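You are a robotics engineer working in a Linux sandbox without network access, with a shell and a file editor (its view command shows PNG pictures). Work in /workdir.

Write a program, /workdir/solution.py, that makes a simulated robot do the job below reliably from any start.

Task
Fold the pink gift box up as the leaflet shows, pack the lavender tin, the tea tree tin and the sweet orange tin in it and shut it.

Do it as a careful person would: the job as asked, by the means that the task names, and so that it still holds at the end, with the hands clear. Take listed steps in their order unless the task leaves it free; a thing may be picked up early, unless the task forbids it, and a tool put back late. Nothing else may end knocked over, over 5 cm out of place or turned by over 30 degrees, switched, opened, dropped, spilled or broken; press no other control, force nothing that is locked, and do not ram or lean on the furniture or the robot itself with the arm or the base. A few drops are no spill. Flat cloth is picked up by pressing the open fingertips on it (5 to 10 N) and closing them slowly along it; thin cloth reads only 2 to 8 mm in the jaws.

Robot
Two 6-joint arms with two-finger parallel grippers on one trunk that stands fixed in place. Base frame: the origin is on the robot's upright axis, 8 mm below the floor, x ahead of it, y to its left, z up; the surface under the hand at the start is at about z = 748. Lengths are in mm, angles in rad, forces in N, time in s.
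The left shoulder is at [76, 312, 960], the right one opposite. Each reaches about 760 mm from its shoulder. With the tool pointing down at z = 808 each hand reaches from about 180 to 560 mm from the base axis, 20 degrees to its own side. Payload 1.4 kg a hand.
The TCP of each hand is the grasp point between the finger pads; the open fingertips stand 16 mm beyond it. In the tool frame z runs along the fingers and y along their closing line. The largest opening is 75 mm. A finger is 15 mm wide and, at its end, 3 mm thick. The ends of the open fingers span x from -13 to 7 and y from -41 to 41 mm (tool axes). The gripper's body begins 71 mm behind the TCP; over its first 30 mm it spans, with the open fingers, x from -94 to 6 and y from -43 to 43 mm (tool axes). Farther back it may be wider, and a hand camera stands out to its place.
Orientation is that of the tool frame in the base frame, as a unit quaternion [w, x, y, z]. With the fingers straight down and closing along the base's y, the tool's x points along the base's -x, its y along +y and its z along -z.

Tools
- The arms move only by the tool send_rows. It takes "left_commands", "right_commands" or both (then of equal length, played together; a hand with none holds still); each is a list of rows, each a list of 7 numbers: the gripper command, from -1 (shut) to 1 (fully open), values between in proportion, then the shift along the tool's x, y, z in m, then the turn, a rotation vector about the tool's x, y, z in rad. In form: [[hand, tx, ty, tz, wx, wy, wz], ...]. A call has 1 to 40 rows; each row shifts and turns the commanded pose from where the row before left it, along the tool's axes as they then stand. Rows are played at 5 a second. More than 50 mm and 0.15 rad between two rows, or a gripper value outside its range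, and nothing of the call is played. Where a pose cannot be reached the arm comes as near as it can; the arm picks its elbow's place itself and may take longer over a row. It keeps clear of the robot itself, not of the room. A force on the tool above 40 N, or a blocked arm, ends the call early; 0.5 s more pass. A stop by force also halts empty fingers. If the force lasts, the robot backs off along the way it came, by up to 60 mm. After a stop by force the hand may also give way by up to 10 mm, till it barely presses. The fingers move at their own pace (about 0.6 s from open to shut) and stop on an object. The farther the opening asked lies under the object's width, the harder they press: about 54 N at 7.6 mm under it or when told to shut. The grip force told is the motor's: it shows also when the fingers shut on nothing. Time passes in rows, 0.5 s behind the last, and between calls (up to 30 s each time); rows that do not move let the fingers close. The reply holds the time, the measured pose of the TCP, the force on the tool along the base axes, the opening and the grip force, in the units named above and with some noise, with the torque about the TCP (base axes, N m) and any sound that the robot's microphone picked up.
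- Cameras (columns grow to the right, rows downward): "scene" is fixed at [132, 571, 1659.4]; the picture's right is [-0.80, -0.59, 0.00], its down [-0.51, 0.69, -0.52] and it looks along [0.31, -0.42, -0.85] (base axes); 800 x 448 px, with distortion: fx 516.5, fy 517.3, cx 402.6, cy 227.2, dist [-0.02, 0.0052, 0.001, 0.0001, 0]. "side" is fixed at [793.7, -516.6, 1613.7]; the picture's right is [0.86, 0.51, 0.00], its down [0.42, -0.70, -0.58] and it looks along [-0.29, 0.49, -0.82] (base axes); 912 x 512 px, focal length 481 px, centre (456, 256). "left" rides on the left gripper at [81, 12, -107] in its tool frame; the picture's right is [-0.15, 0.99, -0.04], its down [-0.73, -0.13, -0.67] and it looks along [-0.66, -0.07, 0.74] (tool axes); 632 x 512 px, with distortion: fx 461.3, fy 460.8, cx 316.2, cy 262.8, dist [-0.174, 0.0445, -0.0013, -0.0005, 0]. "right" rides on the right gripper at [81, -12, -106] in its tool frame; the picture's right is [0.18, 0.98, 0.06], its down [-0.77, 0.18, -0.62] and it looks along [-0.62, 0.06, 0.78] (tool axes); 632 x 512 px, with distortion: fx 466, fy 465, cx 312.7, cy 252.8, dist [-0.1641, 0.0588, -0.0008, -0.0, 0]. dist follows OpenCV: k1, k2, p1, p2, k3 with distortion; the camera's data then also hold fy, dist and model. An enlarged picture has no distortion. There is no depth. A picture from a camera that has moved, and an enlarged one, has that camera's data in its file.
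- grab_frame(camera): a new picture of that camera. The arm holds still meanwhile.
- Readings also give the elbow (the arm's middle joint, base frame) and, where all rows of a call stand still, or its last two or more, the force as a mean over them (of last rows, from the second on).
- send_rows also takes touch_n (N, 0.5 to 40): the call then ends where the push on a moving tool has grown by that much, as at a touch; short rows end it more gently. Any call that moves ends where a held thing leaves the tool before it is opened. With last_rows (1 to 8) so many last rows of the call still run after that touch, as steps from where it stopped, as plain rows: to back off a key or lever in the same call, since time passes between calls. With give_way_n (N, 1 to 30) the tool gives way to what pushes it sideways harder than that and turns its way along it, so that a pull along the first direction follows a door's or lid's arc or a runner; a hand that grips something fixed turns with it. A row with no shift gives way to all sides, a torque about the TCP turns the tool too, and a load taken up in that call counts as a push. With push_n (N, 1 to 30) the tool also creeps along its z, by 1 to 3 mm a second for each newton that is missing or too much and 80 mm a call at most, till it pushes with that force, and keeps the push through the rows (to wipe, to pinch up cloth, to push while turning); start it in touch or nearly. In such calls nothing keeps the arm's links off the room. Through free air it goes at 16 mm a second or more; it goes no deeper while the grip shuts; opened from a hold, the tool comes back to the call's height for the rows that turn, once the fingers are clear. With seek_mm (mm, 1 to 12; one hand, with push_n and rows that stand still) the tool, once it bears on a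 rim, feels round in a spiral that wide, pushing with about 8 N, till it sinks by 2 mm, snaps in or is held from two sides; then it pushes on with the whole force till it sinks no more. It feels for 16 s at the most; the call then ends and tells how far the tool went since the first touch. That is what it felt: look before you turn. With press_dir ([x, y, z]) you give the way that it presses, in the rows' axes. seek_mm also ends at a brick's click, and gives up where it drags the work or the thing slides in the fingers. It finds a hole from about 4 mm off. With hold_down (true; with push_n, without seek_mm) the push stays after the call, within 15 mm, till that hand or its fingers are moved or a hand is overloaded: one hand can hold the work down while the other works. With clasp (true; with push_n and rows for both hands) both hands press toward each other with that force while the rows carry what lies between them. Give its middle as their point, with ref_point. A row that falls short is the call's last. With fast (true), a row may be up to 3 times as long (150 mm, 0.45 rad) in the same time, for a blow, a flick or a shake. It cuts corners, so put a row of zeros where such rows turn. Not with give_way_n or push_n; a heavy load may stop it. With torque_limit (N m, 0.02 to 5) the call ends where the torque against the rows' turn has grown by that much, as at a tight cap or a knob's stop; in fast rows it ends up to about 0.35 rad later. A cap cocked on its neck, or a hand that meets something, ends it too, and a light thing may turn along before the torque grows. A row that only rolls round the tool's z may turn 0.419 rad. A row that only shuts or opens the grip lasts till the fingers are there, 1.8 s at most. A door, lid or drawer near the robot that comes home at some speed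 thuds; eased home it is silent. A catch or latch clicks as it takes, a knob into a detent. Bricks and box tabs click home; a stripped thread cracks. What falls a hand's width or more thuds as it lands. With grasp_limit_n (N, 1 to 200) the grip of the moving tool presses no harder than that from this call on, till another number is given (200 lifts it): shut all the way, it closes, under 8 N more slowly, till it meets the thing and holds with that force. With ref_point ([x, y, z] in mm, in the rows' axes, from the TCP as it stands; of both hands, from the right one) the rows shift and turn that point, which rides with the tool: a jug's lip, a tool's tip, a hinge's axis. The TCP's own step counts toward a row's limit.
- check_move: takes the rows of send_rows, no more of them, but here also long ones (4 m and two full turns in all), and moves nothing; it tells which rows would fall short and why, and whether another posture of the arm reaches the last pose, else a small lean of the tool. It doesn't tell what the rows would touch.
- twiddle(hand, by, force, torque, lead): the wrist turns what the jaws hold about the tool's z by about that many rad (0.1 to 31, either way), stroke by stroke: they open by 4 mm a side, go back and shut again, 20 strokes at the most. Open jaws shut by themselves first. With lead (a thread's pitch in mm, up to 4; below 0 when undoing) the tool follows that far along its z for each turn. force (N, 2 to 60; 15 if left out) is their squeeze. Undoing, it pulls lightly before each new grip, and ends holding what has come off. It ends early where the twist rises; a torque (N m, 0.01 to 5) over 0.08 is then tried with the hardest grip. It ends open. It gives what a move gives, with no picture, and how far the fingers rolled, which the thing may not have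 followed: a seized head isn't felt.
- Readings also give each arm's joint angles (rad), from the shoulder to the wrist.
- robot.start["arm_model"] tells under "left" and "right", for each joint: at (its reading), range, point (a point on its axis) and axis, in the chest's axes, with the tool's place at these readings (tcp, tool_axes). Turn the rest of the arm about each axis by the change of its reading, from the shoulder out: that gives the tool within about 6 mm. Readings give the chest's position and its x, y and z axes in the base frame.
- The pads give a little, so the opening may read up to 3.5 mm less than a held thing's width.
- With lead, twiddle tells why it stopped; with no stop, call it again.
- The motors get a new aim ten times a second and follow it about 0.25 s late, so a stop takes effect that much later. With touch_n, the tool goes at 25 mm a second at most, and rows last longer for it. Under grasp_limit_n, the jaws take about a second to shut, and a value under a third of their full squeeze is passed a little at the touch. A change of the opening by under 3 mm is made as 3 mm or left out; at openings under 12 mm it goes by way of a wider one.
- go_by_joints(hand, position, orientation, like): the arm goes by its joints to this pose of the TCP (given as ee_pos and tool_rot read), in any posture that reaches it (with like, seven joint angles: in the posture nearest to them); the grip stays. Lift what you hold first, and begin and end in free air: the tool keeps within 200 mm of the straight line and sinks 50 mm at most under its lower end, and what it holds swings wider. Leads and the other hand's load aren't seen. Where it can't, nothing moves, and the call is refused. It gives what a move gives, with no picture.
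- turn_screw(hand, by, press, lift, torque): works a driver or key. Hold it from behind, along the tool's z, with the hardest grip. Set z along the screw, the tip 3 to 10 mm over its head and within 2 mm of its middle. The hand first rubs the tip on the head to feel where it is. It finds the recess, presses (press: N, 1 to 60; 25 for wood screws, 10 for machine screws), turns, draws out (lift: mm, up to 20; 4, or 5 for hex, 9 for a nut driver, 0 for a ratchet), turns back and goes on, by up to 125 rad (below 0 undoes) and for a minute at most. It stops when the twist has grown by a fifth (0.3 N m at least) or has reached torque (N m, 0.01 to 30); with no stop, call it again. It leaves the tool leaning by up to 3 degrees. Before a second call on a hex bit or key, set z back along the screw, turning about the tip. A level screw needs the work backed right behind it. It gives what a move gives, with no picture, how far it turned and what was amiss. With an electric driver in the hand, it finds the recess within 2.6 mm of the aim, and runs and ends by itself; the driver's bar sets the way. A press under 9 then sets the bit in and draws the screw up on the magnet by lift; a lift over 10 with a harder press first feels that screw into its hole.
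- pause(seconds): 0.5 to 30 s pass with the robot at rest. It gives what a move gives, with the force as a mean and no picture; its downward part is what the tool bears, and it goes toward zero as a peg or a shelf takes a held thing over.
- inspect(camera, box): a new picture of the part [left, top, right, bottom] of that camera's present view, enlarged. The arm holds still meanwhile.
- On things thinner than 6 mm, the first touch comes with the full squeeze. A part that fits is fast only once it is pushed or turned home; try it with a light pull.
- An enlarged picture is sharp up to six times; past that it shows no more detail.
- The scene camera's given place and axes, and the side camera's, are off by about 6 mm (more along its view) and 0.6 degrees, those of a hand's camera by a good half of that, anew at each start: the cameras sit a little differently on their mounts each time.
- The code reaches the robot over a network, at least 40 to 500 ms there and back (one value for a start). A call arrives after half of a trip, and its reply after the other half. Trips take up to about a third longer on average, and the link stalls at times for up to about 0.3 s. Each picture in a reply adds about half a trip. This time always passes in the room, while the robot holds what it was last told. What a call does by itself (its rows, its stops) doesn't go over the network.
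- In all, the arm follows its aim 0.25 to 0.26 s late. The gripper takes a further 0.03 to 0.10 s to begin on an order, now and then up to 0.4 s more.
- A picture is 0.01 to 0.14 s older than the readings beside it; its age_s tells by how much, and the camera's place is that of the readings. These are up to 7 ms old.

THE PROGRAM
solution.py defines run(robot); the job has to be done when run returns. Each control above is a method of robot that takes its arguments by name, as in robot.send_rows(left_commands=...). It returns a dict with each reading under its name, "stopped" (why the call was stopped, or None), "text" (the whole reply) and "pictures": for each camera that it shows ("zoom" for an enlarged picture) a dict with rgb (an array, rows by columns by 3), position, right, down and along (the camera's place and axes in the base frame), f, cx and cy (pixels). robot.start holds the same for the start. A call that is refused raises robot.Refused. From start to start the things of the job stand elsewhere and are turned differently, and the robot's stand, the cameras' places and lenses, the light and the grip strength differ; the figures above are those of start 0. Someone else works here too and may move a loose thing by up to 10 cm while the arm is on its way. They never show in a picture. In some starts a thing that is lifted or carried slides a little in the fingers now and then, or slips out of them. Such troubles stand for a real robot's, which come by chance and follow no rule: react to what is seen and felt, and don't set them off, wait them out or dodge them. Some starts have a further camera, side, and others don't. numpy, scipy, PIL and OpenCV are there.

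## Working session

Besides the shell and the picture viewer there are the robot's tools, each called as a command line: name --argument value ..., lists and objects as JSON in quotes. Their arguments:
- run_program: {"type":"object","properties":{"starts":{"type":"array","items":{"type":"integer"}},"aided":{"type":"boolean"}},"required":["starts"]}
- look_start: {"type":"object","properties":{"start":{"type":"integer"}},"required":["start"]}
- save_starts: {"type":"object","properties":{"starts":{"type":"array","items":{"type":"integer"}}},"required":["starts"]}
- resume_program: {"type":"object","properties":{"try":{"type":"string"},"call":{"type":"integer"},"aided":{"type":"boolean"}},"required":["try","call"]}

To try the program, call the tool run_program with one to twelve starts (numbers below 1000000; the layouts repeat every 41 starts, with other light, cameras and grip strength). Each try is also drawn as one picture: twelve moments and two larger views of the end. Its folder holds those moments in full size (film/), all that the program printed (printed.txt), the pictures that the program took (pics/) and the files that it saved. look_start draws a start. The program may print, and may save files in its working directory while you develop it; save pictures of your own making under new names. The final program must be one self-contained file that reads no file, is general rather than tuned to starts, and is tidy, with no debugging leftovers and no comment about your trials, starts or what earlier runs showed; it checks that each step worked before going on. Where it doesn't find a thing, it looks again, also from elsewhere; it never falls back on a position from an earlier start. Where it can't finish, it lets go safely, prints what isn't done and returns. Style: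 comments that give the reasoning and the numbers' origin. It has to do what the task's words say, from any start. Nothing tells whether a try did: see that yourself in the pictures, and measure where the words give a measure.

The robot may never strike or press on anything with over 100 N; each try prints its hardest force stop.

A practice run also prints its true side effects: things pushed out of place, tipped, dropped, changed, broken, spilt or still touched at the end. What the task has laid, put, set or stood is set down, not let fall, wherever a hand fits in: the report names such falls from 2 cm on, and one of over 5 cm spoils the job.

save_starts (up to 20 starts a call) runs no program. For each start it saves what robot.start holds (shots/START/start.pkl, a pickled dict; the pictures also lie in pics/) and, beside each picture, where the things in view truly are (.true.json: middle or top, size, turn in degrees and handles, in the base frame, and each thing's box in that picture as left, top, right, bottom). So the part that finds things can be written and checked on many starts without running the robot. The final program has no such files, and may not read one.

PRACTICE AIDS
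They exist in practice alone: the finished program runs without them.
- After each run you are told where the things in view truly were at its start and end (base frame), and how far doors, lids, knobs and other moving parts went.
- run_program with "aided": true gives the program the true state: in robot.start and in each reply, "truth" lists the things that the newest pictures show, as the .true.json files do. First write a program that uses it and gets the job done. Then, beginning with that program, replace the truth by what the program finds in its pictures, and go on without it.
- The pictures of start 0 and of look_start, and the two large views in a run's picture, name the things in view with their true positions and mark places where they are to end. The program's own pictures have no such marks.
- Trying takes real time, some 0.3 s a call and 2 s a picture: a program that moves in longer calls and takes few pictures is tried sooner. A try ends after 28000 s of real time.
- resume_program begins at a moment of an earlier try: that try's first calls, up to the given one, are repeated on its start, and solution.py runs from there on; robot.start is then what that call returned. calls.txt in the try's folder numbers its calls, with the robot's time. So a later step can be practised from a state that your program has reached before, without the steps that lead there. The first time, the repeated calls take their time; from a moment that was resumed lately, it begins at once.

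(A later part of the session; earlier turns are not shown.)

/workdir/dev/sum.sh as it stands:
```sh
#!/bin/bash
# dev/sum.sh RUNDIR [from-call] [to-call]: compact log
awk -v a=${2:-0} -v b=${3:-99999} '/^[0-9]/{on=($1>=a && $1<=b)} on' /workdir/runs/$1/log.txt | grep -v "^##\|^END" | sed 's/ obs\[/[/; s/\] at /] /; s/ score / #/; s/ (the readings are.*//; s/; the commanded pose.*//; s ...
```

```bash
cd /workdir && cat src/65_push.py src/50_plan.py; cat dev/mk.sh; cat dev/devtools.py
```

```text
# ---------------------------------------------------------------------------
# Folds that take both hands: one holds the box down, the other pushes
# ---------------------------------------------------------------------------

HOLD = 20.0             # N


class Way:
    """A hand's path: fingertips, tool axes and forces, with a price for what speaks against it."""

    def __init__(self, arm, poses, forces, price=0.0, opening=0.0):
        self.arm, self.price, self.opening = arm, price, opening
        self.tips, self.axes = map(np.array, zip(*poses))
        self.forces = np.broadcast_to(forces, self.tips.shape)

    def __getitem__(self, part):
        return Way(self.arm, zip(self.tips[part], self.axes[part]), self.forces[part], self.price,
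                   self.opening[part] if np.ndim(self.opening) else self.opening)

    def __add__(self, rest):
        return Way(self.arm, zip(np.r_[self.tips, rest.tips], np.r_[self.axes, rest.axes]),
                   np.r_[self.forces, rest.forces], self.price,
                   np.r_[self.opening, rest.opening] if np.ndim(self.opening) else self.opening)

    def shifted(self, shift):
        return Way(self.arm, zip(self.tips + shift, self.axes), self.forces, self.price, self.opening)

    def room(self):
        return leeway(self.arm, self.tips, self.axes, self.forces, np.max(self.opening))


def plan_pair(rig, ways, spots, prices, card, duties=((0 * Z, -HOLD * Z),)):
    """Choose one of the ways and a hold for the other hand: score, the way's number, spot, axes."""
    rooms = [way.room() for way in ways]
    scores = np.array([worth(room.min()) - way.price for way, (room, _) in zip(ways, rooms)])
    best = -np.inf, None, None, None
    for arm in {way.arm for way in ways}:
        places = rig.belief.on_panel("floor", spots)
        across = 0.03 * places[:, 1] * np.sign(arm.chain.base[1])       # arms had better not cross
        holds = Holds(rig.other(arm), places, prices + across - across.min(), card, duties)
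        for number in [n for n in np.argsort(-scores) if ways[n].arm is arm][:10]:
            way, centres = ways[number], rooms[number][1]
            if scores[number] + worth(np.inf) < best[0]:
                break
            ends = np.c_[way.tips[[0, -1], :2], [rig.belief.table() + HOVER] * 2]
            score, spot, axes = holds.best(np.r_[centres[np.linspace(0, len(centres) - 1, 6).astype(int)],
                                                 leeway(arm, ends, way.axes[[0, -1]])[1]])
            if scores[number] + score > best[0]:
                best = scores[number] + score, number, spots[spot], axes
    return best[0] - 12, *best[1:]      # so that it compares with one hand's score


def shove(rig, arm, goals, forces, grips=None, counter=0.5, **options):
    """Move a pushing hand, while the holding one counters that share of its level force."""
    holder = rig.other(arm)
    forces = np.broadcast_to(forces, (len(goals), 3))
    back = holder.force * Z - forces * [counter, counter, 0]
    rig.play({arm: arm.steps(goals, forces, grips), holder: holder.steps([holder.goal] * len(goals), back)},
             **options)


def follow(rig, way, **options):
    shove(rig, way.arm, way.arm.joints(way.tips, way.axes)[0], way.forces,
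          way.opening if np.ndim(way.opening) else None, **options)


def ear_way(belief, name, arm, roll, pitch, angles, sides=rad(87)):
    """The way of a hand that pinches an ear from above and turns it about its crease.

    The folded side is softer than the ear's fresh crease, so a mere push would only tip it.
    It is held a little outward, which lifts the ear's lower edge clear of the floor.
    """
    panel, side = PANELS[name], PANELS[PANELS[name].parent]
    spot = side.pivot + 31 * side.outward + panel.pivot + 46 * panel.outward
    axes = about(2, pitch) @ frame(-side.outward, roll * panel.outward)
    poses = [belief.panel_pose(name, {panel.parent: lean, name: angle}) for angle, lean in np.broadcast(angles, sides)]
    return Way(arm, [(R @ spot + t, R @ axes) for R, t in poses], np.zeros(3), 10 * abs(pitch))


def fold_ear(rig, name):
    belief = rig.belief
    now = belief.angles()[name]
    angles = np.linspace(now, rad(158), 19)
    choices, ways = [], []

    def jaws(angle):
        """Wide jaws catch the ear although the hand starts up to 25 degrees ahead of it."""
        return 32 + 80 * (angle - now)

    for choice in itertools.product(rig.arms.values(), (1, -1), rad([-24, -12, 0, 12, 24])):
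        way = ear_way(belief, name, *choice, angles)
        free, wide = (leeway(way.arm, way.tips, way.axes, opening=opening)[0] > 5 for opening in (0, jaws(angles)))
        first = np.argmax(free & wide)
        last = first + np.argmin(np.r_[free[first:], False]) - 1
        if wide[first] and angles[first] < now + rad(25) and last > first + 4:
            choices.append((*choice, angles[first:last + 1]))
            ways.append(ear_way(belief, name, *choices[-1]))
            ways[-1].price += np.interp(angles[-1] - angles[last], [0, 0.3, 3], [0, 12, 24]) + 10 * (angles[first] - now)
    card = np.concatenate([belief.card()] + [belief.card([name], {name: angle}) for angle in angles[::6]])
    spots = grid((-70, -35, 0, 35, 70), (-145, -85, 0, 85, 150))
    score, number, spot, axes = plan_pair(rig, ways, spots, 0.02 * np.abs(spots[:, 0]), card)
    yield score
    arm, roll, pitch, angles = choices[number]
    park(rig, arm)
    hold(rig, rig.other(arm), spot, axes, 12)
    come_over(rig, arm, ways[number].tips[0], ways[number].axes[0], jaws(angles[0]))
    glance(rig, arm)
    back = np.linspace(angles[-1], max(sprung(angles[-1]), angles[0]), 7)
    # The side is left upright: if it leant outward, the front would later wedge it farther out.
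    turn = np.r_[angles, [angles[-1]] * 12, back, [back[-1]] * 2]
    way = ear_way(belief, name, arm, roll, pitch, turn, rad(np.r_[[87] * (len(turn) - 5), 88.5, 90, 91, 91, 91]))
    sink(rig, arm, way.tips[0], way.axes[0])
    belief.doubt([name], 30)
    belief.doubt([PANELS[name].parent], 3)
    shut(rig, arm, 15)
    follow(rig, way)
    rig.move(arm, [arm.goal], None, 22.0)
    belief.outcomes = [{name: (np.degrees(back[-1]), 10)}, {name: (np.degrees(now) + 25, 25)}]
    park(rig, arm)
    let_go(rig, rig.other(arm))


# ---------------------------------------------------------------------------
# Choosing how to hold a hand
# ---------------------------------------------------------------------------

# Balls (x, y, z, radius) that cover the arm, fitted to where check_move reports a meeting.
TOOL_BALLS = np.array(
    [[-8, 0, -18, 14], [-12, 0, -45, 20], [-50, 0, -55, 18], [-44, 0, -110, 32], [-44, 0, -143, 28],
     [-44, 0, -169, 35], [86, 0, -112, 24], [45, 0, -114, 10]]
    + [[x, y, -80, 14] for x in (-6, -44, -84) for y in (-32, 32)]
    + [[x, y, -60, 16] for x in (-8, -80) for y in (-14, 14)], float)
FINGER_BALLS = np.r_[np.zeros((len(TOOL_BALLS) - 4, 3)), [-Y, Y, -Y, Y]] / 2    # shift per mm of opening
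HAND_BALLS = np.r_[TOOL_BALLS, [[x, side * y, z, r] for x, y, z, r in ((0, 2, 10, 7), (-14, 6, -25, 14))
                                for side in (-1, 1)]]
HAND_SHIFTS = np.r_[FINGER_BALLS, FINGER_BALLS[-4:]]
WRIST_BALLS = np.array([[-70, 0, -3, 48], [-45, 0, -41, 28], [0, 0, -72, 51]], float)
FOREARM_BALLS = np.array([[0, 0, 0, 54], [-52, 0, 25, 56], [-55, 0, 85, 44], [-58, 0, 140, 38],
                          [-60, 0, 195, 40]], float)
RADII = np.r_[np.r_[TOOL_BALLS, WRIST_BALLS, FOREARM_BALLS][:, 3], 50]       # the last: upper arm
SHELF_FRONT, SHELF_LOW, SHELF_HIGH = 162, 777, 858      # the robot's own base plate


def balls(chain, q, opening):
    """Middles of the balls at joint angles q."""
    p, R = chain.forward(q)
    links = chain.links(q)
    fore, wrist = (about(2, q[..., 0]) @ about(1, q[..., 1:last].sum(-1)) for last in (3, 4))
    return np.concatenate([p[..., None, :] + (TOOL_BALLS[:, :3] + opening * FINGER_BALLS) @ R.swapaxes(-1, -2),
                           links[..., 3:, :] + WRIST_BALLS[:, :3] @ wrist.swapaxes(-1, -2),
                           links[..., 1:2, :] + FOREARM_BALLS[:, :3] @ fore.swapaxes(-1, -2),
                           0.3 * links[..., :1, :] + 0.7 * links[..., 1:2, :]], axis=-2)


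def arm_gap(first, second):
    """Least distance between two arms' balls."""
    square = ((first ** 2).sum(-1)[..., None] + (second ** 2).sum(-1)[..., None, :]
              - 2 * first @ second.swapaxes(-1, -2))
    return (np.sqrt(np.maximum(square, 0)) - RADII[:, None] - RADII).min((-1, -2))


def body_gap(chain, centres):
    """Least distance of an arm's balls from the base plate, and of its hand's from its own shoulder."""
    height = np.maximum(np.maximum(centres[..., 2] - SHELF_HIGH, SHELF_LOW - centres[..., 2]), 0)
    shelf = np.hypot(np.maximum(centres[..., 0] - SHELF_FRONT, 0), height) - RADII
    shoulder = np.linalg.norm((centres - chain.base)[..., :2], axis=-1) - RADII - 85
    return np.minimum(shelf.min(-1), shoulder[..., :len(TOOL_BALLS)].min(-1))


def hand_gap(points, tips, axes, opening=0.0):
    """Least distance from the points to the hand, for each pose of its fingertip."""
    local = (points - tips[..., None, :]).astype(np.float32) @ axes.astype(np.float32)
    x, y, back = local[..., 0], np.abs(local[..., 1]), -local[..., 2]
    thickness = np.clip(0.415 * back - 3.5, 3.1 + 0.175 * back, 24)
    finger = np.max([-back, back - 90, x - 7, -0.83 * (x + 7 + 0.68 * back),
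                     opening / 2 - y - 50 * (opening == 0), 0.95 * (y - opening / 2 - thickness)], axis=0)
    body = np.max([72 - back, back - 215, x - 7, -94 - x, y - 43], axis=0)
    camera = np.sqrt((x - 86) ** 2 + y ** 2 + (back - 128) ** 2) - 26
    return np.minimum(np.minimum(finger, body), camera).min(-1)


def standing(axes):
    """From the shut fingertips' lowest corner to their middle."""
    return (axes @ (np.clip(5 * axes[..., 2, :], -1, 1) * [7, 3.1, 0])[..., None])[..., 0]


def leeway(arm, tips, axes, forces=np.zeros(3), opening=0.0, tray=True):
    """Room (mm) that poses leave to the robot's limits, the table and its clutter; and their balls.

    The robot checks the commanded pose, which a pressing arm lags well behind, so both count.
    """
    chain, belief, opening = arm.chain, arm.belief, np.asarray(opening, float)[..., None, None]
    q, room = arm.joints(tips, axes)
    command = arm.loaded(q, forces)
    room = np.minimum(room, np.minimum(command - chain.low + [0, 0, 0.1, 0, 0, 0], chain.high - command).min(-1))
    centres = balls(chain, np.stack([q, command], axis=-2), opening[..., None])
    above = (centres[..., 0, 3:, 2] - RADII[3:]).min(-1) - belief.table()
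    rooms = [250 * room - 8, body_gap(chain, centres).min(-1) - 6, 1.5 * above - 6]
    rooms += [100 * np.linalg.norm(q - posture, axis=-1) - 3 for posture in arm.shunned]
    if belief.clutter:
        hand = tips[..., None, :] + (HAND_BALLS[:, :3] + opening * HAND_SHIFTS) @ axes.swapaxes(-1, -2)
        rooms.append((belief.clutter.gap(hand, tray) - HAND_BALLS[:, 3]).min(-1))
    return np.min(rooms, axis=0), centres


def orientations(directions, rolls, spread):
    """Tool axes spread evenly over the ways of pointing down, to a lean whose cosine is 1 - spread."""
    number = np.arange(directions)[:, None]
    tilt, heading = np.arccos(1 - spread * number / directions), number * np.pi * (3 - 5 ** 0.5)
    roll = np.arange(rolls) * 2 * np.pi / rolls
    return (about(2, heading) @ about(1, np.pi - tilt) @ about(2, roll + heading)).reshape(-1, 3, 3)


# A finger that is pressed down while it leans far onto its back digs into the card.
ORIENTATIONS = np.array([axes for axes in orientations(70, 12, 0.58) if abs(axes[2, 1]) < 0.6])
HOVER = 115.0           # fingertips travel this high over the table


def free_height(belief):
    return max(belief.table() + HOVER, belief.card()[:, 2].max() + 30)


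def hover(arm, tip, axes):
    """A place in free air over the tip, drawn in towards the arm as far as its reach needs."""
    inward = unit((arm.chain.base - tip) * [1, 1, 0])
    top = max(free_height(arm.belief), tip[2] + 20)
    shifts = np.array([0, 15, -15, 30, -30, 45, 60, 80])
    places = np.r_[tip[:2], top] + shifts[:, None] * inward
    return places[np.argmax(np.minimum(leeway(arm, places, axes)[0], 25) - 0.1 * np.abs(shifts))]


def swing_gap(rig, arm, first, last):
    """Least room on a swing from one set of joint angles to another."""
    q = np.linspace(first, last, 14)
    p, axes = rig.belief.tool_pose(arm.hand, q)
    tips, centres, other = p + axes @ TIP, balls(arm.chain, q, arm.grip), rig.other(arm)
    others = balls(other.chain, np.array([other.goal, other.command]), other.grip)
    return min(arm_gap(centres[:, None], others).min(), body_gap(arm.chain, centres).min(),
               hand_gap(rig.belief.card(), tips, axes, arm.grip).min(),
               tips[:, 2].min() - rig.belief.table() - 70)


def swing_to(rig, arm, goal):
    """Take a hand from free air to these joint angles, by a detour where the way is tight."""
    middle = (arm.goal + goal) / 2
    routes = [[goal], [middle - [0, 0.25, 0, 0, 0, 0], goal], [(middle + arm.rest()) / 2, goal],
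              [arm.rest(), goal]]
    gaps = [min(swing_gap(rig, arm, a, b) for a, b in zip([arm.goal] + route, route)) for route in routes]
    for stop in routes[np.argmax(np.minimum(gaps, 25) - np.arange(len(routes)))]:
        rig.travel(arm, arm.swing(stop))


def rise(rig, arm):
    """Lift a hand straight off the work and on into free air."""
    tip, axes = arm.pose(arm.goal)
    top = hover(arm, tip, axes)
    if top[2] > tip[2] + 21:
        halfway = tip + (top - tip) * [0.25, 0.25, 0.5]
        rig.travel(arm, arm.line([(halfway, axes), (top, axes)]))


def come_over(rig, arm, tip, axes, opening=0.0):
    rise(rig, arm)
    arm.grip = opening
    swing_to(rig, arm, arm.joints(hover(arm, tip, axes), axes)[0])


def sink(rig, arm, tip, axes):
    """Lower a hand that hovers over the tip, slowing down at the end."""
    top = arm.pose(arm.goal)[0]
    way = [tip + (top - tip) * [0.25, 0.25, 0.5], tip + 5 * Z, tip]
    rig.travel(arm, arm.line([(place, axes) for place in way]))


def park(rig, arm):
    rise(rig, arm)
    if np.abs(arm.goal - arm.rest()).max() > 0.1:
        swing_to(rig, arm, arm.rest())


def shut(rig, arm, force):
    """Close the fingers, which is slow under a limit, until they press on something."""
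    for _ in range(6):
        rig.move(arm, [arm.goal], None, 0.0, grasp_limit_n=force)
        if arm.opening < EMPTY:
            raise Failed(f"the {arm.hand} fingers have closed on nothing")
        if arm.squeeze > 0.4 * force:
            return


def land(rig, arm, tip, axes):
    """Set the fingers down in this pose, where they must find something to stand on."""
    goals = arm.line([(tip, axes)], 3.5)
    rig.move(arm, np.r_[goals, goals[-1:]], np.r_[np.zeros((len(goals), 3)), [-2.5 * Z]])
    softness = arm.chain.tip_jacobian(arm.goal)[:, 2] @ arm.give(arm.goal, Z)    # mm per N in free air
    for force in (5, 7.5):
        height = arm.pose()[0][2]
        rig.move(arm, [arm.goal], -force * Z)
        if height - arm.pose()[0][2] < 0.25 * 2.5 * softness and abs(height - tip[2]) < 9:
            arm.goal = arm.q + arm.slack()
            rig.belief.touched(arm.hand, arm.goal, tip[2] - rig.belief.table())
            return
    raise Failed(f"the {arm.hand} hand did not come down on the card")


class Holds:
    """The best few hundred ways for an arm to press on one of these spots, clear of the card.

    Each duty is a shift from the spot and a force there, which the hand has to manage as it is turned.
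    """

    def __init__(self, arm, spots, prices, card, duties):
        tips = spots[:, None] + standing(ORIENTATIONS)
        reach = arm.joints(tips, ORIENTATIONS)[1]
        spot, turn = np.nonzero(reach >= min(0.08, reach.max()))
        tips, axes = tips[spot, turn], ORIENTATIONS[turn]
        rooms, centres = zip(*(leeway(arm, tips + shift, axes, force) for shift, force in duties))
        room, centres = np.min(rooms, axis=0), np.stack(centres, axis=1)
        card = card[card[:, 2] > arm.belief.table() + 25][::2]
        if len(card):
            room = np.minimum(room, 2 * hand_gap(card, tips, axes) - 10)
        price = prices[spot] + 12 * (1 + axes[:, 2, 2])     # an upright hand presses more truly
        order = np.argsort(price - worth(room))
        good = max(np.sum(room > 5), 50)
        keep = order[:good:1 + good // 400]
        self.spot, self.axes, self.room, self.price, self.centres = (
            part[keep] for part in (spot, axes, room, price, centres.astype(np.float32)))

    def best(self, others):
        """Score, spot number and axes of the hold that best keeps off the other arm's balls."""
        room = self.room
        for other in others.astype(np.float32):
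            room = np.minimum(room, arm_gap(self.centres, other).min((1, 2)) - 12)
        score = worth(room) - self.price
        return score.max(), self.spot[score.argmax()], self.axes[score.argmax()]


def worth(room):
    """Room counts fully up to 15 mm and hardly beyond 40; a lack of it counts tenfold."""
    return np.interp(room, [-1000, 0, 15, 40], [-10000, 0, 15, 22])


def hold(rig, arm, spot, axes, force):
    """Press the box onto the table with the shut fingers."""
    come_over(rig, arm, rig.belief.on_panel("floor", spot), axes)
    glance(rig, arm)
    tip = rig.belief.on_panel("floor", spot) + standing(axes)
    sink(rig, arm, tip + 12 * Z, axes)
    land(rig, arm, tip, axes)
    rig.move(arm, [arm.goal] * 3, np.outer([0.5, 0.75, 1], -force * Z))
    rig.belief.nudged(2.0)


def let_go(rig, arm):
    """Take the push off a hand, so that it does not spring, and lift it."""
    rig.move(arm, [arm.goal] * 3, np.outer([0.6, 0.25, 0], arm.force))
    rise(rig, arm)
#!/bin/bash
# dev/mk.sh EXPERIMENT [RUN CALL]: builds solution.py = src + devtools + experiment
cd /workdir; (cat src/*.py dev/devtools.py; sed "s/RUN/$2/; s/CALL/$3/" dev/$1.py) > solution.py; python3 -m py_compile solution.py


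# ---- dev only ----
import pickle, time, traceback, sys
from PIL import Image
np.set_printoptions(precision=1,suppress=True,linewidth=220)
_out=open('log.txt','w'); _det=open('detail.txt','w')
def D(*a): print(*a,file=_det,flush=True)
def P(*a): print(*a,file=_out,flush=True); D(*a)
class _V:
    f=open('views.pkl','wb')
    def append(s,d):
        d['view']['rgb']=cv2.imencode('.png',d['view']['rgb'],[cv2.IMWRITE_PNG_COMPRESSION,1])[1]; d['view']['hidden']=cv2.imencode('.png',d['view']['hidden'])[1]; pickle.dump(d,s.f); s.f.flush()
TRUTH={}; VIEWS=_V(); MOVES=[]; QUIET={'swing_to','rise','park'}
SHORT={'right side':'side+','left side':'side-','right front ear':'front ear+','left front ear':'front ear-','right back ear':'back ear+','left back ear':'back ear-','front wall':'front','wall top':'top','inner wall':'inner','back wall':'back','lid':'lid','lid flap':'flap','right lid wing':'wing+','left lid wing':'wing-'}
class Spy:
    def __init__(s,robot):
        s._r=robot; s.start=robot.start; s.Refused=robot.Refused; s.n=0; s.t=0; s.fresh=set(); s.note(robot.start)
    def note(s,r):
        if 'truth' in r: s.fresh=set()
        for t in r.get('truth',[]):
            k=SHORT.get(t['name'][14:],t['name']); TRUTH[k]=t; s.fresh.add(k)
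        s.t=r.get('time_s',s.t); s.last=r
    def __getattr__(s,k):
        def f(**kw):
            s.n+=1
            try: r=getattr(s._r,k)(**kw)
            except s.Refused as e: P('   REFUSED',s.n,k,str(e)[:200]); raise
            s.note(r)
            if k in('send_rows','go_by_joints','pause'):
                ex=[l for l in r['text'].split('\n') if not l.startswith(('left_','right_','chest','time','right joints','left joints','stops so far'))]
                if ex: P('   !!',s.n,' | '.join(ex)[:160])
            return r
        return f
def true_box(fresh=None):
    b=TRUTH['pink gift box']; c=np.array(b['centre'],float); yaw=rad(b['yaw'])
    ks=[k for k in CREASES if k in TRUTH and (fresh is None or k in fresh) and k in('side+','side-','front','back','lid','flap','inner','top')]
    if len(ks)>2 and not b.get('tilt'):
        ps=panel_poses(tangles()); A=np.array([np.zeros(3)]+[ps[k][0]@PANELS[k].pivot+ps[k][1] for k in ks])@[1,1j,0]; B=np.array([c]+[TRUTH[k]['pivot'] for k in ks])@[1,1j,0]
        y=np.angle(np.sum((B-B.mean())*np.conj(A-A.mean()))); yaw+=np.clip(wrap(y-yaw),-.009,.009); m=B.mean()-A.mean()*np.exp(1j*yaw); c[:2]+=np.clip([m.real-c[0],m.imag-c[1]],-.5,.5)
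    return np.r_[c,yaw]
def tangles(): return {k:rad(TRUTH[k]['now']) for k in CREASES if k in TRUTH}
def short(k): return k.replace('front ear','fe').replace('back ear','be').replace('side','s').replace('wing','w')
_last={}
def tstate(rig,full=False):
    if 'pink gift box' not in TRUTH: return ''
    b=TRUTH['pink gift box']
    now={'box':f"{[int(v) for v in b['centre']]},{b['yaw']%360:.0f},t{b.get('tilt')}",**{short(k):f"{TRUTH[k]['now']+0:.0f}".replace('-0','0') for k in CREASES if k in TRUTH}}
    out=' '.join(f'{k}={v}' for k,v in now.items() if (v!='0' if full else _last.get(k,'0')!=v)); _last.update(now); return out
def inbox(rig,p):
    o,R=rig.belief.box_pose(); return (p-o)@R
def S(rig,name): D(f'{rig.robot.n} {rig.robot.t:.0f}s ==',name,tstate(rig,True))
def fmt(v): return ','.join(f'{a:.0f}' if abs(a)>9.9 else f'{a:.1f}' for a in v)
_play=Rig.play; PEAK={}
def play(rig,moves,*args,**kw):
    f=sys._getframe(1)
    while f.f_code.co_name in('move','shove','travel'): f=f.f_back
    try: _play(rig,moves,*args,**kw)
    finally:
        MOVES.extend((rig.robot.n,f.f_code.co_name,a.hand,a.goal,a.q,a.heading,a.force,a.command) for a in moves)
        a=list(moves)[0]; ts=tstate(rig); B=rig.belief.box_pose()[1]
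        for k,v in tangles().items(): PEAK[k]=max(PEAK.get(k,-9),v)
        if ts or f.f_code.co_name not in QUIET: D(rig.robot.n,f.f_code.co_name.replace('experiment',''),a.hand[0],fmt(inbox(rig,a.pose()[0])),'err',fmt((a.pose()[0]-a.pose(a.goal)[0])@B),'F',fmt(a.force@B),f'|{np.linalg.norm(a.felt):.0f}|',*(['open',a.opening,a.squeeze] if 1<a.opening<74 else []),ts)
Rig.play=play
_view=Rig.view; KEEP=True
def view(rig,camera,box=None):
    v=_view(rig,camera,box); d=dict(vars(v)); d.pop('belief'); d.pop('smooth'); d.pop('pink')
    if KEEP: VIEWS.append(dict(view=d,n=rig.robot.n,who=sys._getframe(1).f_code.co_name,x=rig.belief.x.copy(),P=rig.belief.P.copy(),truth=dict(TRUTH),fresh=set(rig.robot.fresh),q={h:a.q for h,a in rig.arms.items()},opening={h:a.opening for h,a in rig.arms.items()},tbox=true_box(rig.robot.fresh) if 'pink gift box' in TRUTH else None))
    return v
Rig.view=view
_seen={}
def compare(rig,full=False):
    b=rig.belief; pl=b.place(); A={k:np.degrees(v) for k,v in b.angles().items()}
    out=f'at {pl[0]:.0f},{pl[1]:.0f},{np.degrees(pl[2])%360:.0f}'; T=None
    if 'pink gift box' in TRUTH:
        tb=true_box(rig.robot.fresh); e=b.x[b.at['box']]-tb; e[3]=np.degrees(wrap(e[3])); out+=' e('+','.join(f'{v:.0f}' for v in e).replace('-0','0')+')'; T={k:np.degrees(v) for k,v in tangles().items()}
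    for k in CREASES:
        t=T.get(k,0) if T else A[k]; old=_seen.get(k,(0,0))
        if full and abs(t)>1 or abs(old[0]-A[k])>2.5 or abs(old[1]-t)>2.5:
            out+=f' {short(k)}={A[k]:.0f}'+(f'/{t:.0f}' if abs(t-A[k])>1.5 else '')+(f'^{np.degrees(PEAK[k]):.0f}' if k in PEAK and np.degrees(PEAK[k])>max(t,old[1])+8 else ''); _seen[k]=A[k],t
    PEAK.clear(); return out
_observe=observe
def observe(rig):
    n=rig.robot.n
    try: _observe(rig)
    finally: P(f'  {rig.robot.n} {rig.robot.t:.0f}s obs[{rig.robot.n-n}]',compare(rig))
_perform=perform
def perform(plan):
    loc=plan.gi_frame.f_locals; rig=loc['rig']; name=plan.__name__; args=[(fmt(np.r_[v[:2],np.degrees(v[2])]) if k=='goal' else f'{np.degrees(v):.0f}' if k=='angle' else short(str(v))) for k,v in loc.items() if k!='rig']
    def spy():
        sc=next(plan); loc=plan.gi_frame.f_locals; P(rig.robot.n,name.upper(),*args,f'score {sc:.0f}'); yield sc
        next(plan,None)
    _perform(spy())
_glance=glance
def glance(rig,arm):
    p=inbox(rig,arm.pose()[0]); _glance(rig,arm); D(rig.robot.n,'glance',arm.hand[0],fmt(inbox(rig,arm.pose()[0])-p))
def checkpoint(rig,name):
    r=rig.robot; rig.take(r.pause(seconds=.5)); b=rig.belief
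    state=dict(belief={k:v for k,v in vars(b).items() if k not in('chains','clutter')},clutter=b.clutter and {k:v for k,v in vars(b.clutter).items() if k!='belief'},arms={h:{k:v for k,v in vars(a).items() if k not in('belief','chain')} for h,a in rig.arms.items()},start=START,truth=TRUTH,n=r.n,rig={k:v for k,v in vars(rig).items() if k not in('robot','belief','arms','left','right')})
    pickle.dump(state,open(f'cp_{name}.pkl','wb')); D('CHECKPOINT',name,r.n); open('cps.txt','a').write(f'{name} {r.n}\n')
def restore(rig,st):
    vars(rig.belief).update(st['belief']); vars(rig).update(st['rig'])
    if not hasattr(rig,'clicked'): rig.clicked=False
    if st.get('clutter'):
        c=rig.belief.clutter=Clutter.__new__(Clutter); vars(c).update(st['clutter']); c.belief=rig.belief
    for h,a in rig.arms.items(): vars(a).update(st['arms'][h])
_attempt=attempt; CPS=True
def attempt(rig,step,*details):
    if CPS: checkpoint(rig,f'{rig.robot.n+1}')
    _attempt(rig,step,*details)
def snap(rig,name,cam='side',at=(0,0,20),w=170):
    v=View(rig.belief,cam,PICS[cam]); o,R=rig.belief.box_pose(); c=o+R@np.array(at,float); u=v.pixels(c); w=w*v.focal[0]/np.linalg.norm(c-v.position)
    r=rig.robot.inspect(camera=cam,box=[int(u[0]-w),int(u[1]-w*.56),int(u[0]+w),int(u[1]+w*.56)])
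    Image.fromarray(r['pictures']['zoom']['rgb']).save(f's{rig.robot.n:04d}_{name}.png')
def tinerr(rig):
    return ' '.join(f"{k[:3]} {fmt(v)}"+(f" e({fmt(v-np.array(TRUTH[k].get('top',TRUTH[k].get('centre'))))})" if k in TRUTH else '') for k,v in rig.belief.tins.items())
RESUME=None; FIRST=0; LAST=99
def experiment(rig):
    def logged(stage):
        def f(rig):
            t=time.time(); stage(rig); P(f'## {rig.robot.n} {rig.robot.t:.0f}s {stage.__name__} done ({time.time()-t:.0f}s real)',*([compare(rig),tinerr(rig)] if stage in(survey,pack_tins) else []))
        return f
    P('UNDONE',work(rig,[(n,logged(s)) for n,s in STAGES[FIRST:LAST]]))
def run(robot):
    global PICS,START
    spy=Spy(robot)
    if RESUME:
        st=pickle.load(open(RESUME,'rb')); spy.start=st['start']; TRUTH.update({**st['truth'],**TRUTH}); spy.n=st['n']
    START=spy.start; PICS=START['pictures']; rig=Rig(spy)
    if RESUME: restore(rig,st); compare(rig)
    try: experiment(rig)
    except Exception as e:
        P('EXC',repr(e)[:300],[f'{f.name}:{f.lineno}' for f in traceback.extract_tb(e.__traceback__)][2:]); D(traceback.format_exc())
    P('END',rig.robot.n,compare(rig,True)); pickle.dump(START,open('start.pkl','wb')); pickle.dump(MOVES,open('moves.pkl','wb'))
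SPLIT=0
_follow=follow
def follow(rig,way,**kw):
    if not SPLIT: return _follow(rig,way,**kw)
    for i in range(0,len(way.tips),SPLIT): _follow(rig,way[i:i+SPLIT],**kw)
_follow_both=follow_both
def follow_both(rig,*ways):
    if not SPLIT: return _follow_both(rig,*ways)
    for i in range(0,len(ways[0].tips),SPLIT):
        _follow_both(rig,*[w[i:i+SPLIT] for w in ways]); B=rig.belief.box_pose()[1]
        for w in ways[1:]: a=w.arm; D('    ',a.hand[0],fmt(inbox(rig,a.pose()[0])),'err',fmt((a.pose()[0]-a.pose(a.goal)[0])@B),'F',fmt(a.force@B))
```

```bash
cd /workdir && for s in 9 17; do echo "== $s"; dev/sum.sh 098_start$s | cut -c1-170 | head -60; done
```

```text
== 9

75 RAISE_PANEL s- 163 0 #21 [9] 321,-173,148 s-=30^59
105 RAISE_PANEL s- 163 0 #21 [11] 321,-173,148 s-=82^138
139 RAISE_PANEL s- 173 0 #19 [11] 321,-173,148 s-=90^145 fe-=-19 be-=-20
173 CARRY 375,-165,166 #24 [4] 375,-164,166
194 RAISE_PANEL s+ 163 0 #16 [9] 381,-166,165 s+=25^58
224 RAISE_PANEL s+ 163 0 #19 [9] 380,-165,165 s+=82^133
256 RAISE_PANEL s+ 173 0 #20 [9] 380,-165,166 s+=91^146 fe+=-27 be+=-27
288 CARRY 355,-225,166 #24 [4] 357,-221,166
309 FOLD_EAR fe+ #14 [11] 356,-220,166 s+=86 fe+=33
359 FOLD_EAR fe+ #23 [11] 356,-220,166 fe+=87
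411 CARRY 355,-240,170 #24 [4] 358,-240,170
430 FOLD_EAR fe- #14 [11] 358,-239,170 s-=86 fe-=88
482 CARRY 395,-180,162 #24 [4] 399,-179,162
501 FOLD_EAR be+ #6 [13] 398,-179,162 be+=34
553 FOLD_EAR be+ #23 [13] 398,-179,162 be+=87
605 CARRY 355,-165,174 #24 [4] 358,-165,174
624 FOLD_EAR be- #20 [13] 358,-164,174 be-=88
676 CARRY 345,-165,178 #24 [4] 345,-165,178
695 RAISE_PANEL inner 50 0 #15 [11] 345,-163,178 top=-1/6^18 inner=27/21^42
727 CARRY 385,-255,150 #20 [4] 386,-256,150
746 ROLL_FRONT #11 [11] 386,-257,150 front=80^133 top=0/29^57 inner=53/23^42 s+=89/47 s-=84/48 fe+=87/96^164 fe-=98^164
858 PRESS_FRONT #22 [20] 367,-310,157 front=60/62 top=50/29 inner=1/22 s+=47 s-=49 fe+=95 fe-=95
896 DRAG 385,-135,157 #22 [4] 387,-158,159
917 DRAG 385,-135,159 #22 [4] 386,-141,160
938 ROLL_FRONT #15 [9] 386,-140,160 front=76/78^132
1030 ROLL_FRONT #19  !! 1094 row 2 (left hand): the held thing left the tool TROUBLE the left hand has met something [ 'roll_front', 'park', 'rise', 'travel'] [11] 390,-1
1132 ROLL_FRONT #16 [9] 391,-138,160 front=79/81^134 s+=32 fe+=97^153
1226 ROLL_FRONT #19 [9] 392,-138,160
1320 ROLL_FRONT #19 [9] 392,-137,160
1414 ROLL_FRONT #19 [9] 393,-137,160 TROUBLE the front's tabs do not click home ['work', 'f', 'fold_front'] [4] 393,-137,160
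1518 ROLL_FRONT #18 [9] 394,-136,160
1612 ROLL_FRONT #19 [9] 394,-136,160
1706 ROLL_FRONT #19 [9] 395,-136,160
1800 ROLL_FRONT #19 [9] 394,-135,160 front=83^137 s+=24/7 s-=11/7 fe+=93^156 fe-=94^156
1894 PRESS_FRONT #22 [18] 398,-114,160 front=56/97^142 inner=90/20^33 s+=16/14 s-=14 fe+=96/57^143 fe-=96/58^143
1936 ROLL_FRONT #17 TROUBLE the box is not as it was [ 'roll_front', 'hold', 'glance', 'glance'] [4] 398,-114,160
1948 ROLL_FRONT #17 [18] 399,-113,160 front=60/97^135 inner=94/23 s+=19 s-=18 fe+=91/48^81 fe-=94/48
2037 ROLL_FRONT #17 TROUBLE the box is not as it was [ 'roll_front', 'hold', 'glance', 'glance'] [4] 399,-113,160 TROUBLE the front's tabs do not click home ['work', 'f',
2061 ROLL_FRONT #17 [18] 400,-113,160 front=51/95^133 s+=21 s-=21 fe+=87/41^74 fe-=91/41
2150 ROLL_FRONT #15 TROUBLE the box is not as it was [ 'roll_front', 'hold', 'glance', 'glance'] [4] 400,-112,160
2164 ROLL_FRONT #15 [18] 401,-112,160 front=60/94^134 inner=66/23 fe+=90/35^64 fe-=90/35^64
2253 ROLL_FRONT #17 TROUBLE the box is not as it was [ 'roll_front', 'hold', 'glance', 'glance'] [4] 401,-112,160 s-=24
2267 ROLL_FRONT #17 TROUBLE the box is not as it was [ 'roll_front', 'glance', 'glance'] [6] 401,-112,160 front=65/93
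2296 ROLL_FRONT #14 TROUBLE the box is not as it was [ 'roll_front', 'hold', 'glance', 'glance'] [4] 401,-111,160
2310 ROLL_FRONT #14 TROUBLE the box is not as it was [ 'roll_front', 'glance', 'glance'] [6] 401,-111,160 inner=59/23 TROUBLE the front's tabs do not click home ['work', 
== 17

72 RAISE_PANEL s- 163 0 #19 [9] 315,-322,171 s-=19
104 RAISE_PANEL s- 163 0 #18 [9] 296,-322,172 s-=34^68
136 RAISE_PANEL s- 163 0 #10 [9] 296,-322,172 s-=85^142 fe-=-3 be-=-4
168 CARRY 345,-330,170 #24 [4] 343,-330,170
189 RAISE_PANEL s- 171 0 #18 [9] 343,-330,170 s-=91^146 fe-=-25 be-=-24
219 CARRY 365,-345,158 #17 [4] 365,-344,158
240 RAISE_PANEL s+ 163 0 #16 [11] 372,-345,158 s+=27^57
272 RAISE_PANEL s+ 163 0 #19 [11] 372,-345,158 s+=82^137
308 RAISE_PANEL s+ 173 0 #19 [11] 373,-345,158 s+=95^145 fe+=-42 be+=-42
344 FOLD_EAR fe+ #-10 [15] 375,-343,158 s+=84 fe+=93/88
398 CARRY 335,-330,174 #18 [4] 335,-330,174
417 FOLD_EAR fe- #16 [13] 346,-325,177 s-=85 fe+=88 fe-=85
469 CARRY 425,-315,146 #19 [4] 425,-316,147
488 FOLD_EAR be+ #6 [11] 425,-318,147 s+=87 be+=20^29
536 FOLD_EAR be+ #27 [13] 425,-318,147 be+=91
588 CARRY 335,-345,150 #22 [4] 338,-343,150
609 FOLD_EAR be- #18 [13] 338,-343,150 be-=88
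661 RAISE_PANEL inner 50 0 #17 [11] 337,-346,150 top=-1/6^15 inner=30/24^47
695 CARRY 415,-270,142 #19 [4] 417,-272,142
714 ROLL_FRONT #-1 [9] 416,-273,143 front=79/81^137 inner=18/5^43 s+=81/38 s-=84/37 fe+=91/94^158 fe-=90/93^157
822 ROLL_FRONT #4 [11] 418,-272,143 front=70/81^133 top=50/6 inner=-20/5 s-=48/38 fe+=96/94^152
908 CARRY 365,-225,182 #22 TROUBLE the box is not as it was ['attempt', 'make_room', 'perform', 'perform', 'spy', 'carry', 'glance', 'glance'] [4] 417,-273,144 front=73/8
924 CARRY 355,-240,178 #18 TROUBLE the right fingers have closed on nothing ['attempt', 'make_room', 'perform', 'perform', 'spy', 'carry', 'shut'] [4] 416,-273,144 front=
944 CARRY 355,-240,178 #18 TROUBLE the left fingers have closed on nothing ['attempt', 'make_room', 'perform', 'perform', 'spy', 'carry', 'shut'] [6] 416,-273,144 inner=-
968 CARRY 355,-240,178 #18 TROUBLE the right fingers have closed on nothing ['attempt', 'make_room', 'perform', 'perform', 'spy', 'carry', 'shut'] [4] 416,-273,144 front=
988 CARRY 375,-225,170 #19 TROUBLE the left fingers have closed on nothing ['attempt', 'make_room', 'perform', 'perform', 'spy', 'carry', 'shut'] [6] 417,-273,144 TROUBLE
1020 CARRY 375,-225,170 #19 TROUBLE the right fingers have closed on nothing ['attempt', 'make_room', 'perform', 'perform', 'spy', 'carry', 'shut'] [4] 416,-273,144
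1038 CARRY 375,-225,170 #16 TROUBLE the right fingers have closed on nothing ['attempt', 'make_room', 'perform', 'perform', 'spy', 'carry', 'shut'] [4] 416,-273,144 be+=9
1058 CARRY 375,-225,170 #16 TROUBLE the left fingers have closed on nothing ['attempt', 'make_room', 'perform', 'perform', 'spy', 'carry', 'shut'] [6] 416,-273,144 s+=75/
1082 CARRY 375,-225,170 #17 TROUBLE the right fingers have closed on nothing ['attempt', 'make_room', 'perform', 'perform', 'spy', 'carry', 'shut'] [4] 416,-273,144 front
1102 CARRY 375,-225,170 #15 TROUBLE the left fingers have closed on nothing ['attempt', 'make_room', 'perform', 'perform', 'spy', 'carry', 'shut'] [6] 415,-273,144
1124 CARRY 375,-225,170 #12 TROUBLE the left fingers have closed on nothing ['attempt', 'make_room', 'perform', 'perform', 'spy', 'carry', 'shut'] [6] 416,-273,144
1148 CARRY 375,-225,170 #12 TROUBLE the right fingers have closed on nothing ['attempt', 'make_room', 'perform', 'perform', 'spy', 'carry', 'shut'] [4] 416,-273,144 TROUB
1176 CARRY 375,-225,170 #15 TROUBLE the left fingers have closed on nothing ['attempt', 'make_room', 'perform', 'perform', 'spy', 'carry', 'shut'] [6] 417,-272,144
1198 CARRY 375,-225,170 #13 TROUBLE the right fingers have closed on nothing ['attempt', 'make_room', 'perform', 'perform', 'spy', 'carry', 'shut'] [4] 417,-272,144 s+=71
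1218 CARRY 375,-225,170 #16 TROUBLE the left fingers have closed on nothing ['attempt', 'make_room', 'perform', 'perform', 'spy', 'carry', 'shut'] [6] 417,-271,144
1242 CARRY 375,-225,170 #16 TROUBLE the left fingers have closed on nothing ['attempt', 'make_room', 'perform', 'perform', 'spy', 'carry', 'shut'] [6] 416,-271,144 inner=
1264 CARRY 375,-225,170 #16 TROUBLE the left fingers have closed on nothing ['attempt', 'make_room', 'perform', 'perform', 'spy', 'carry', 'shut'] [6] 416,-271,144 s+=67/
1288 CARRY 375,-225,170 #17 TROUBLE the right fingers have closed on nothing ['attempt', 'make_room', 'perform', 'perform', 'spy', 'carry', 'shut'] [4] 416,-271,144 fe+=1
1308 CARRY 375,-225,170 #16 TROUBLE the right fingers have closed on nothing ['attempt', 'make_room', 'perform', 'perform', 'spy', 'carry', 'shut'] [4] 416,-271,144 s+=56
```

```bash
cd /workdir/dev && cat tucks.py; python3 tucks.py 098_start53 098_start2 098_start4 098_start3 098_start41 | cut -c1-200; cat ../src/20_box.py
```

```text
from off import *
import re
for run in sys.argv[1:]:
    d='/workdir/runs/'+run; L=open(d+'/detail.txt').read().split('\n')
    n0=[int(l.split()[0]) for l in L if 'CLOSE_LID' in l][0]
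    cp=min(int(l.split()[0]) for l in open(d+'/cps.txt') if int(l.split()[0])>=n0-60); rig=cprig(f'{d}/cp_{cp}.pkl'); b=rig.belief
    f=open(d+'/views.pkl','rb'); X_=None
    while True:
        v=pickle.load(f)
        if v['n']>n0+30: b.x=v['x']; break
    st={}; S={}
    for l in L:
        if 'obs[' in l: continue
        st.update(re.findall(r' (back|lid|flap)=(-?\d+)',l))
        if l[:1].isdigit(): S[int(l.split()[0])]=dict(st)
    print(run); o,B=b.box_pose(); rows={}
    for n,name,h,goal,q,head,force,cmd in pickle.load(open(d+'/moves.pkl','rb')):
        if n0<n<n0+54 and name=='follow_both':
            a=rig.arms[h]; a.q,a.heading,a.force=q,head,force; t,R=a.pose(); tg,Rg=a.pose(goal); p=b.in_box(t); ax=B.T@R; axg=B.T@Rg
            if h=='right': rear=p+28*ax[:,1]*np.sign(ax[1,1]); s=f"R rear {rear[1]:.0f},{rear[2]:.0f} lean {np.degrees(np.arctan(ax[2,1]/ax[1,1])):.0f}/{np.degrees(np.arctan(axg[2,1]/axg[1,1])):.0f} F {(force@B)[1]:.1f},{force[2]:.0f}"
            else: s=f"L {p[1]:.0f},{p[2]:.0f} e{(t-tg)[2]:.0f}"; lz=ax
            rows[n]=rows.get(n,'')+' '+s
    for n,s in list(rows.items())[:7]: print(' ',s,*S[n].values())
    print('  left z',lz[:,2].round(2),'x',lz[:,0].round(2))
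098_start53
   R rear 54,57 lean -32/-32 F -1.5,-6 90 57 72
   L -55,91 e-1 R rear 53,57 lean -32/-32 F -4.4,-10 90 58 74
   L -53,85 e-1 R rear 53,57 lean -31/-32 F -6.2,-12 90 61 85
   L -50,84 e4 R rear 52,56 lean -31/-32 F -7.1,-13 90 66 95
   L -48,84 e6 R rear 54,56 lean -30/-32 F -7.6,-14 88 71 90
   L -45,83 e15 R rear 56,56 lean -25/-26 F -8.2,-15 85 74 86
   L -44,82 e24 R rear 56,57 lean -19/-18 F -7.9,-15 85 75 86
  left z [-0.29  0.73 -0.62] x [0.57 0.65 0.5 ]
098_start2
   R rear 51,55 lean -32/-32 F -1.5,-6 90 72 57
   L -52,97 e3 R rear 50,55 lean -32/-32 F -4.5,-10 90 76 59
   L -50,92 e4 R rear 51,55 lean -32/-32 F -5.2,-11 90 90 60
   L -50,87 e5 R rear 52,55 lean -31/-32 F -5.6,-11 88 92 65
   L -48,86 e8 R rear 54,54 lean -30/-32 F -6.6,-13 85 86 72
   L -48,80 e12 R rear 53,54 lean -25/-26 F -7.6,-15 85 84 75
   L -48,80 e21 R rear 53,54 lean -19/-18 F -7.8,-15 85 84 75
  left z [ 0.12  0.81 -0.57] x [0.79 0.27 0.56]
098_start4
   R rear 55,54 lean -32/-32 F -1.5,-6 90 58 74
   L -54,90 e-1 R rear 55,54 lean -32/-32 F -4.2,-10 90 58 79
   L -52,85 e-0 R rear 54,54 lean -31/-32 F -6.1,-12 90 60 90
   L -50,83 e2 R rear 54,54 lean -31/-32 F -7.0,-13 90 64 100
   L -47,78 e1 R rear 54,54 lean -31/-32 F -7.9,-14 91 62 114
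   L -46,69 e1 R rear 53,55 lean -26/-26 F -8.1,-15 91 64 117
   L -50,61 e3 R rear 52,53 lean -17/-18 F -7.6,-15 90 72 116
  left z [-0.26  0.73 -0.64] x [0.6  0.64 0.49]
098_start3
   R rear 57,53 lean -31/-32 F -1.5,-6 90 74 58
   L -54,91 e1 R rear 56,53 lean -31/-32 F -4.2,-10 91 79 59
   L -50,87 e2 R rear 56,53 lean -31/-32 F -5.7,-12 91 92 59
   L -47,84 e2 R rear 56,53 lean -31/-32 F -6.3,-12 90 105 59
   L -42,83 e3 R rear 56,53 lean -31/-32 F -6.7,-13 90 117 59
   L -42,73 e3 R rear 56,53 lean -25/-26 F -6.9,-15 91 120 64
   L -46,57 e2 R rear 55,52 lean -17/-18 F -6.2,-15 91 118 73
  left z [-0.15  0.57 -0.81] x [ 0.99  0.07 -0.13]
098_start41
   R rear 54,53 lean -32/-32 F -1.5,-6 72 90 58
   L -53,93 e1 R rear 54,53 lean -31/-32 F -4.4,-10 74 90 58
   L -51,88 e2 R rear 54,53 lean -31/-32 F -5.7,-12 85 90 60
   L -49,84 e4 R rear 54,53 lean -31/-32 F -6.5,-13 100 90 61
   L -46,79 e2 R rear 53,53 lean -31/-32 F -7.0,-13 113 90 60
   L -46,66 e0 R rear 53,52 lean -26/-26 F -7.2,-15 115 91 64
   L -51,59 e1 R rear 52,51 lean -18/-18 F -6.6,-15 111 90 72
  left z [-0.04  0.71 -0.7 ] x [0.46 0.64 0.62]


# ---------------------------------------------------------------------------
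# The box. Its frame lies in the middle of the floor panel, half way through the card:
# x along the long side, y towards the lid, z up. Sizes are measured from enlarged pictures
# of the flat blank. Panels that come in pairs end in "+" or "-", the sign of their x.
# ---------------------------------------------------------------------------

SKIN = 1.4              # half the card's thickness
CREASE_MOMENT = 1.5     # N mm that each mm of a crease resists with, from pushing on the card
SIDE_X, WALL_Y, EAR_Y = 96.5, 61.6, 58.2
TOP_Y, INNER_Y, LID_Y, FLAP_Y, WING_X = 109.6, 116.4, 109.5, 222.2, 92.2


def mirrored(half):
    return half + [(-x, y) for x, y in half[::-1]]


class Panel:
    """A flat piece of the blank that turns about a crease in its parent."""

    def __init__(self, parent, crease, outward, outline):
        self.parent = parent
        self.outward = np.r_[outward, 0.0]              # from the crease to the free edge
        self.pivot = self.outward * crease
        self.axis = np.cross(self.outward, Z)           # a positive angle folds it up
        outline = np.array(outline, float)
        if cv2.contourArea(outline.astype(np.float32), True) < 0:
            outline = outline[::-1]
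        self.outline = outline                          # counter-clockwise
        rim = [a + share * (b - a) for a, b in zip(outline, np.roll(outline, -1, axis=0))
               for share in np.arange(0, 1, 7 / np.linalg.norm(b - a))]
        low, high = outline.min(0), outline.max(0)
        face = [(x, y) for x in np.arange(low[0], high[0], 16) for y in np.arange(low[1], high[1], 16)
                if cv2.pointPolygonTest(outline.astype(np.float32), (x, y), True) > 5]
        self.points = np.c_[rim + face, np.zeros(len(rim + face))]      # for keeping hands clear
        self.moment = CREASE_MOMENT * np.ptp(outline @ self.axis[:2])


def blank_panels():
    panels = {
        "floor": Panel(None, 0, (1, 0), mirrored([(SIDE_X, -WALL_Y), (SIDE_X, WALL_Y)])),
        "front": Panel("floor", WALL_Y, (0, -1), mirrored([(98, -WALL_Y), (98, -TOP_Y)])),
        "top": Panel("front", TOP_Y, (0, -1), mirrored([(94, -TOP_Y), (94, -INNER_Y)])),
        "inner": Panel("top", INNER_Y, (0, -1), mirrored(
            [(93.7, -INNER_Y), (91.2, -163), (72, -163), (69, -166), (39, -166), (36, -163)])),
        "back": Panel("floor", WALL_Y, (0, 1), mirrored([(96.9, WALL_Y), (96.9, LID_Y)])),
        "lid": Panel("back", LID_Y, (0, 1), mirrored([(WING_X, LID_Y), (WING_X, FLAP_Y)])),
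        "flap": Panel("lid", FLAP_Y, (0, 1), mirrored([(87.6, FLAP_Y), (76, 262.7)])),
    }
    pairs = {
        "side": ("floor", SIDE_X, (1, 0),
                 [(SIDE_X, -EAR_Y), (145, -EAR_Y), (145, EAR_Y), (SIDE_X, EAR_Y)]),
        "front ear": ("side", EAR_Y, (0, -1), [(100.2, -EAR_Y), (143.2, -EAR_Y), (143.2, -98.3),
                                               (133.2, -118.6), (100.2, -118.6)]),
        "back ear": ("side", EAR_Y, (0, 1), [(100.2, EAR_Y), (143.2, EAR_Y), (143.2, 93.4),
                                             (132.5, 114), (100.2, 114)]),
        "wing": ("lid", WING_X, (1, 0), [(WING_X, 216.8), (132.4, 201), (132.4, 160), (125.1, 145),
                                         (117.4, 132.7), (109.1, 123), (99.1, 117), (WING_X, 116)]),
    }
    for name, (parent, crease, outward, outline) in pairs.items():
        for mark, sign in (("+", 1), ("-", -1)):
            panels[name + mark] = Panel(parent + mark if parent in pairs else parent, crease,
                                        np.multiply(outward, (sign, 1)),
                                        np.multiply(outline, (sign, 1)))
    return panels


PANELS = blank_panels()
NAMES = list(PANELS)
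CREASES = NAMES[1:]


def panel_poses(angles):
    """Rotation and shift that take each panel from the flat blank to the folded box."""
    poses = {"floor": (np.eye(3), np.zeros(3))}
    for name in CREASES:
        panel = PANELS[name]
        R, t = poses[panel.parent]
        turn = rot(panel.axis * angles.get(name, 0.0))
        poses[name] = R @ turn, t + R @ (panel.pivot - turn @ panel.pivot)
    return poses


def blank_map():
    """Which panel each square mm of the blank belongs to; the floor's middle is at [300, 300]."""
    numbers = np.full((600, 600), -1, np.int32)
    for number, panel in enumerate(PANELS.values()):
        cv2.fillPoly(numbers, [np.round(panel.outline[:, ::-1] + 300).astype(np.int32)], number)
    return numbers


def panel_at(points, numbers=blank_map()):
    cells = np.clip(points[..., :2] + 300.5, 0, 599).astype(int)
    return numbers[cells[..., 0], cells[..., 1]]


def blank_edges():
    """Points 4 mm apart along the cut edges and creases: place, outward normal, panel, and if cut."""
    edges = []
    for number, panel in enumerate(PANELS.values()):
        corners = panel.outline @ np.eye(2, 3)
        for a, b in zip(corners, np.roll(corners, -1, axis=0)):
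            length, normal = np.linalg.norm(b - a), np.cross(unit(b - a), Z)
            beyond = panel_at((a + b) / 2 + 1.1 * normal)
            if length > 8 and (beyond < 0 or beyond > number):
                edges += [(a + s * unit(b - a), normal, number, beyond < 0)
                          for s in np.linspace(2.5, length - 2.5, int(length / 4))]
    return map(np.array, zip(*edges))


EDGE_POINTS, EDGE_NORMALS, EDGE_OWNERS, EDGE_CUT = blank_edges()


def carried(name):
    """The panel and all that hang on it."""
    return [name] + [child for other in CREASES if PANELS[other].parent == name
                     for child in carried(other)]
```

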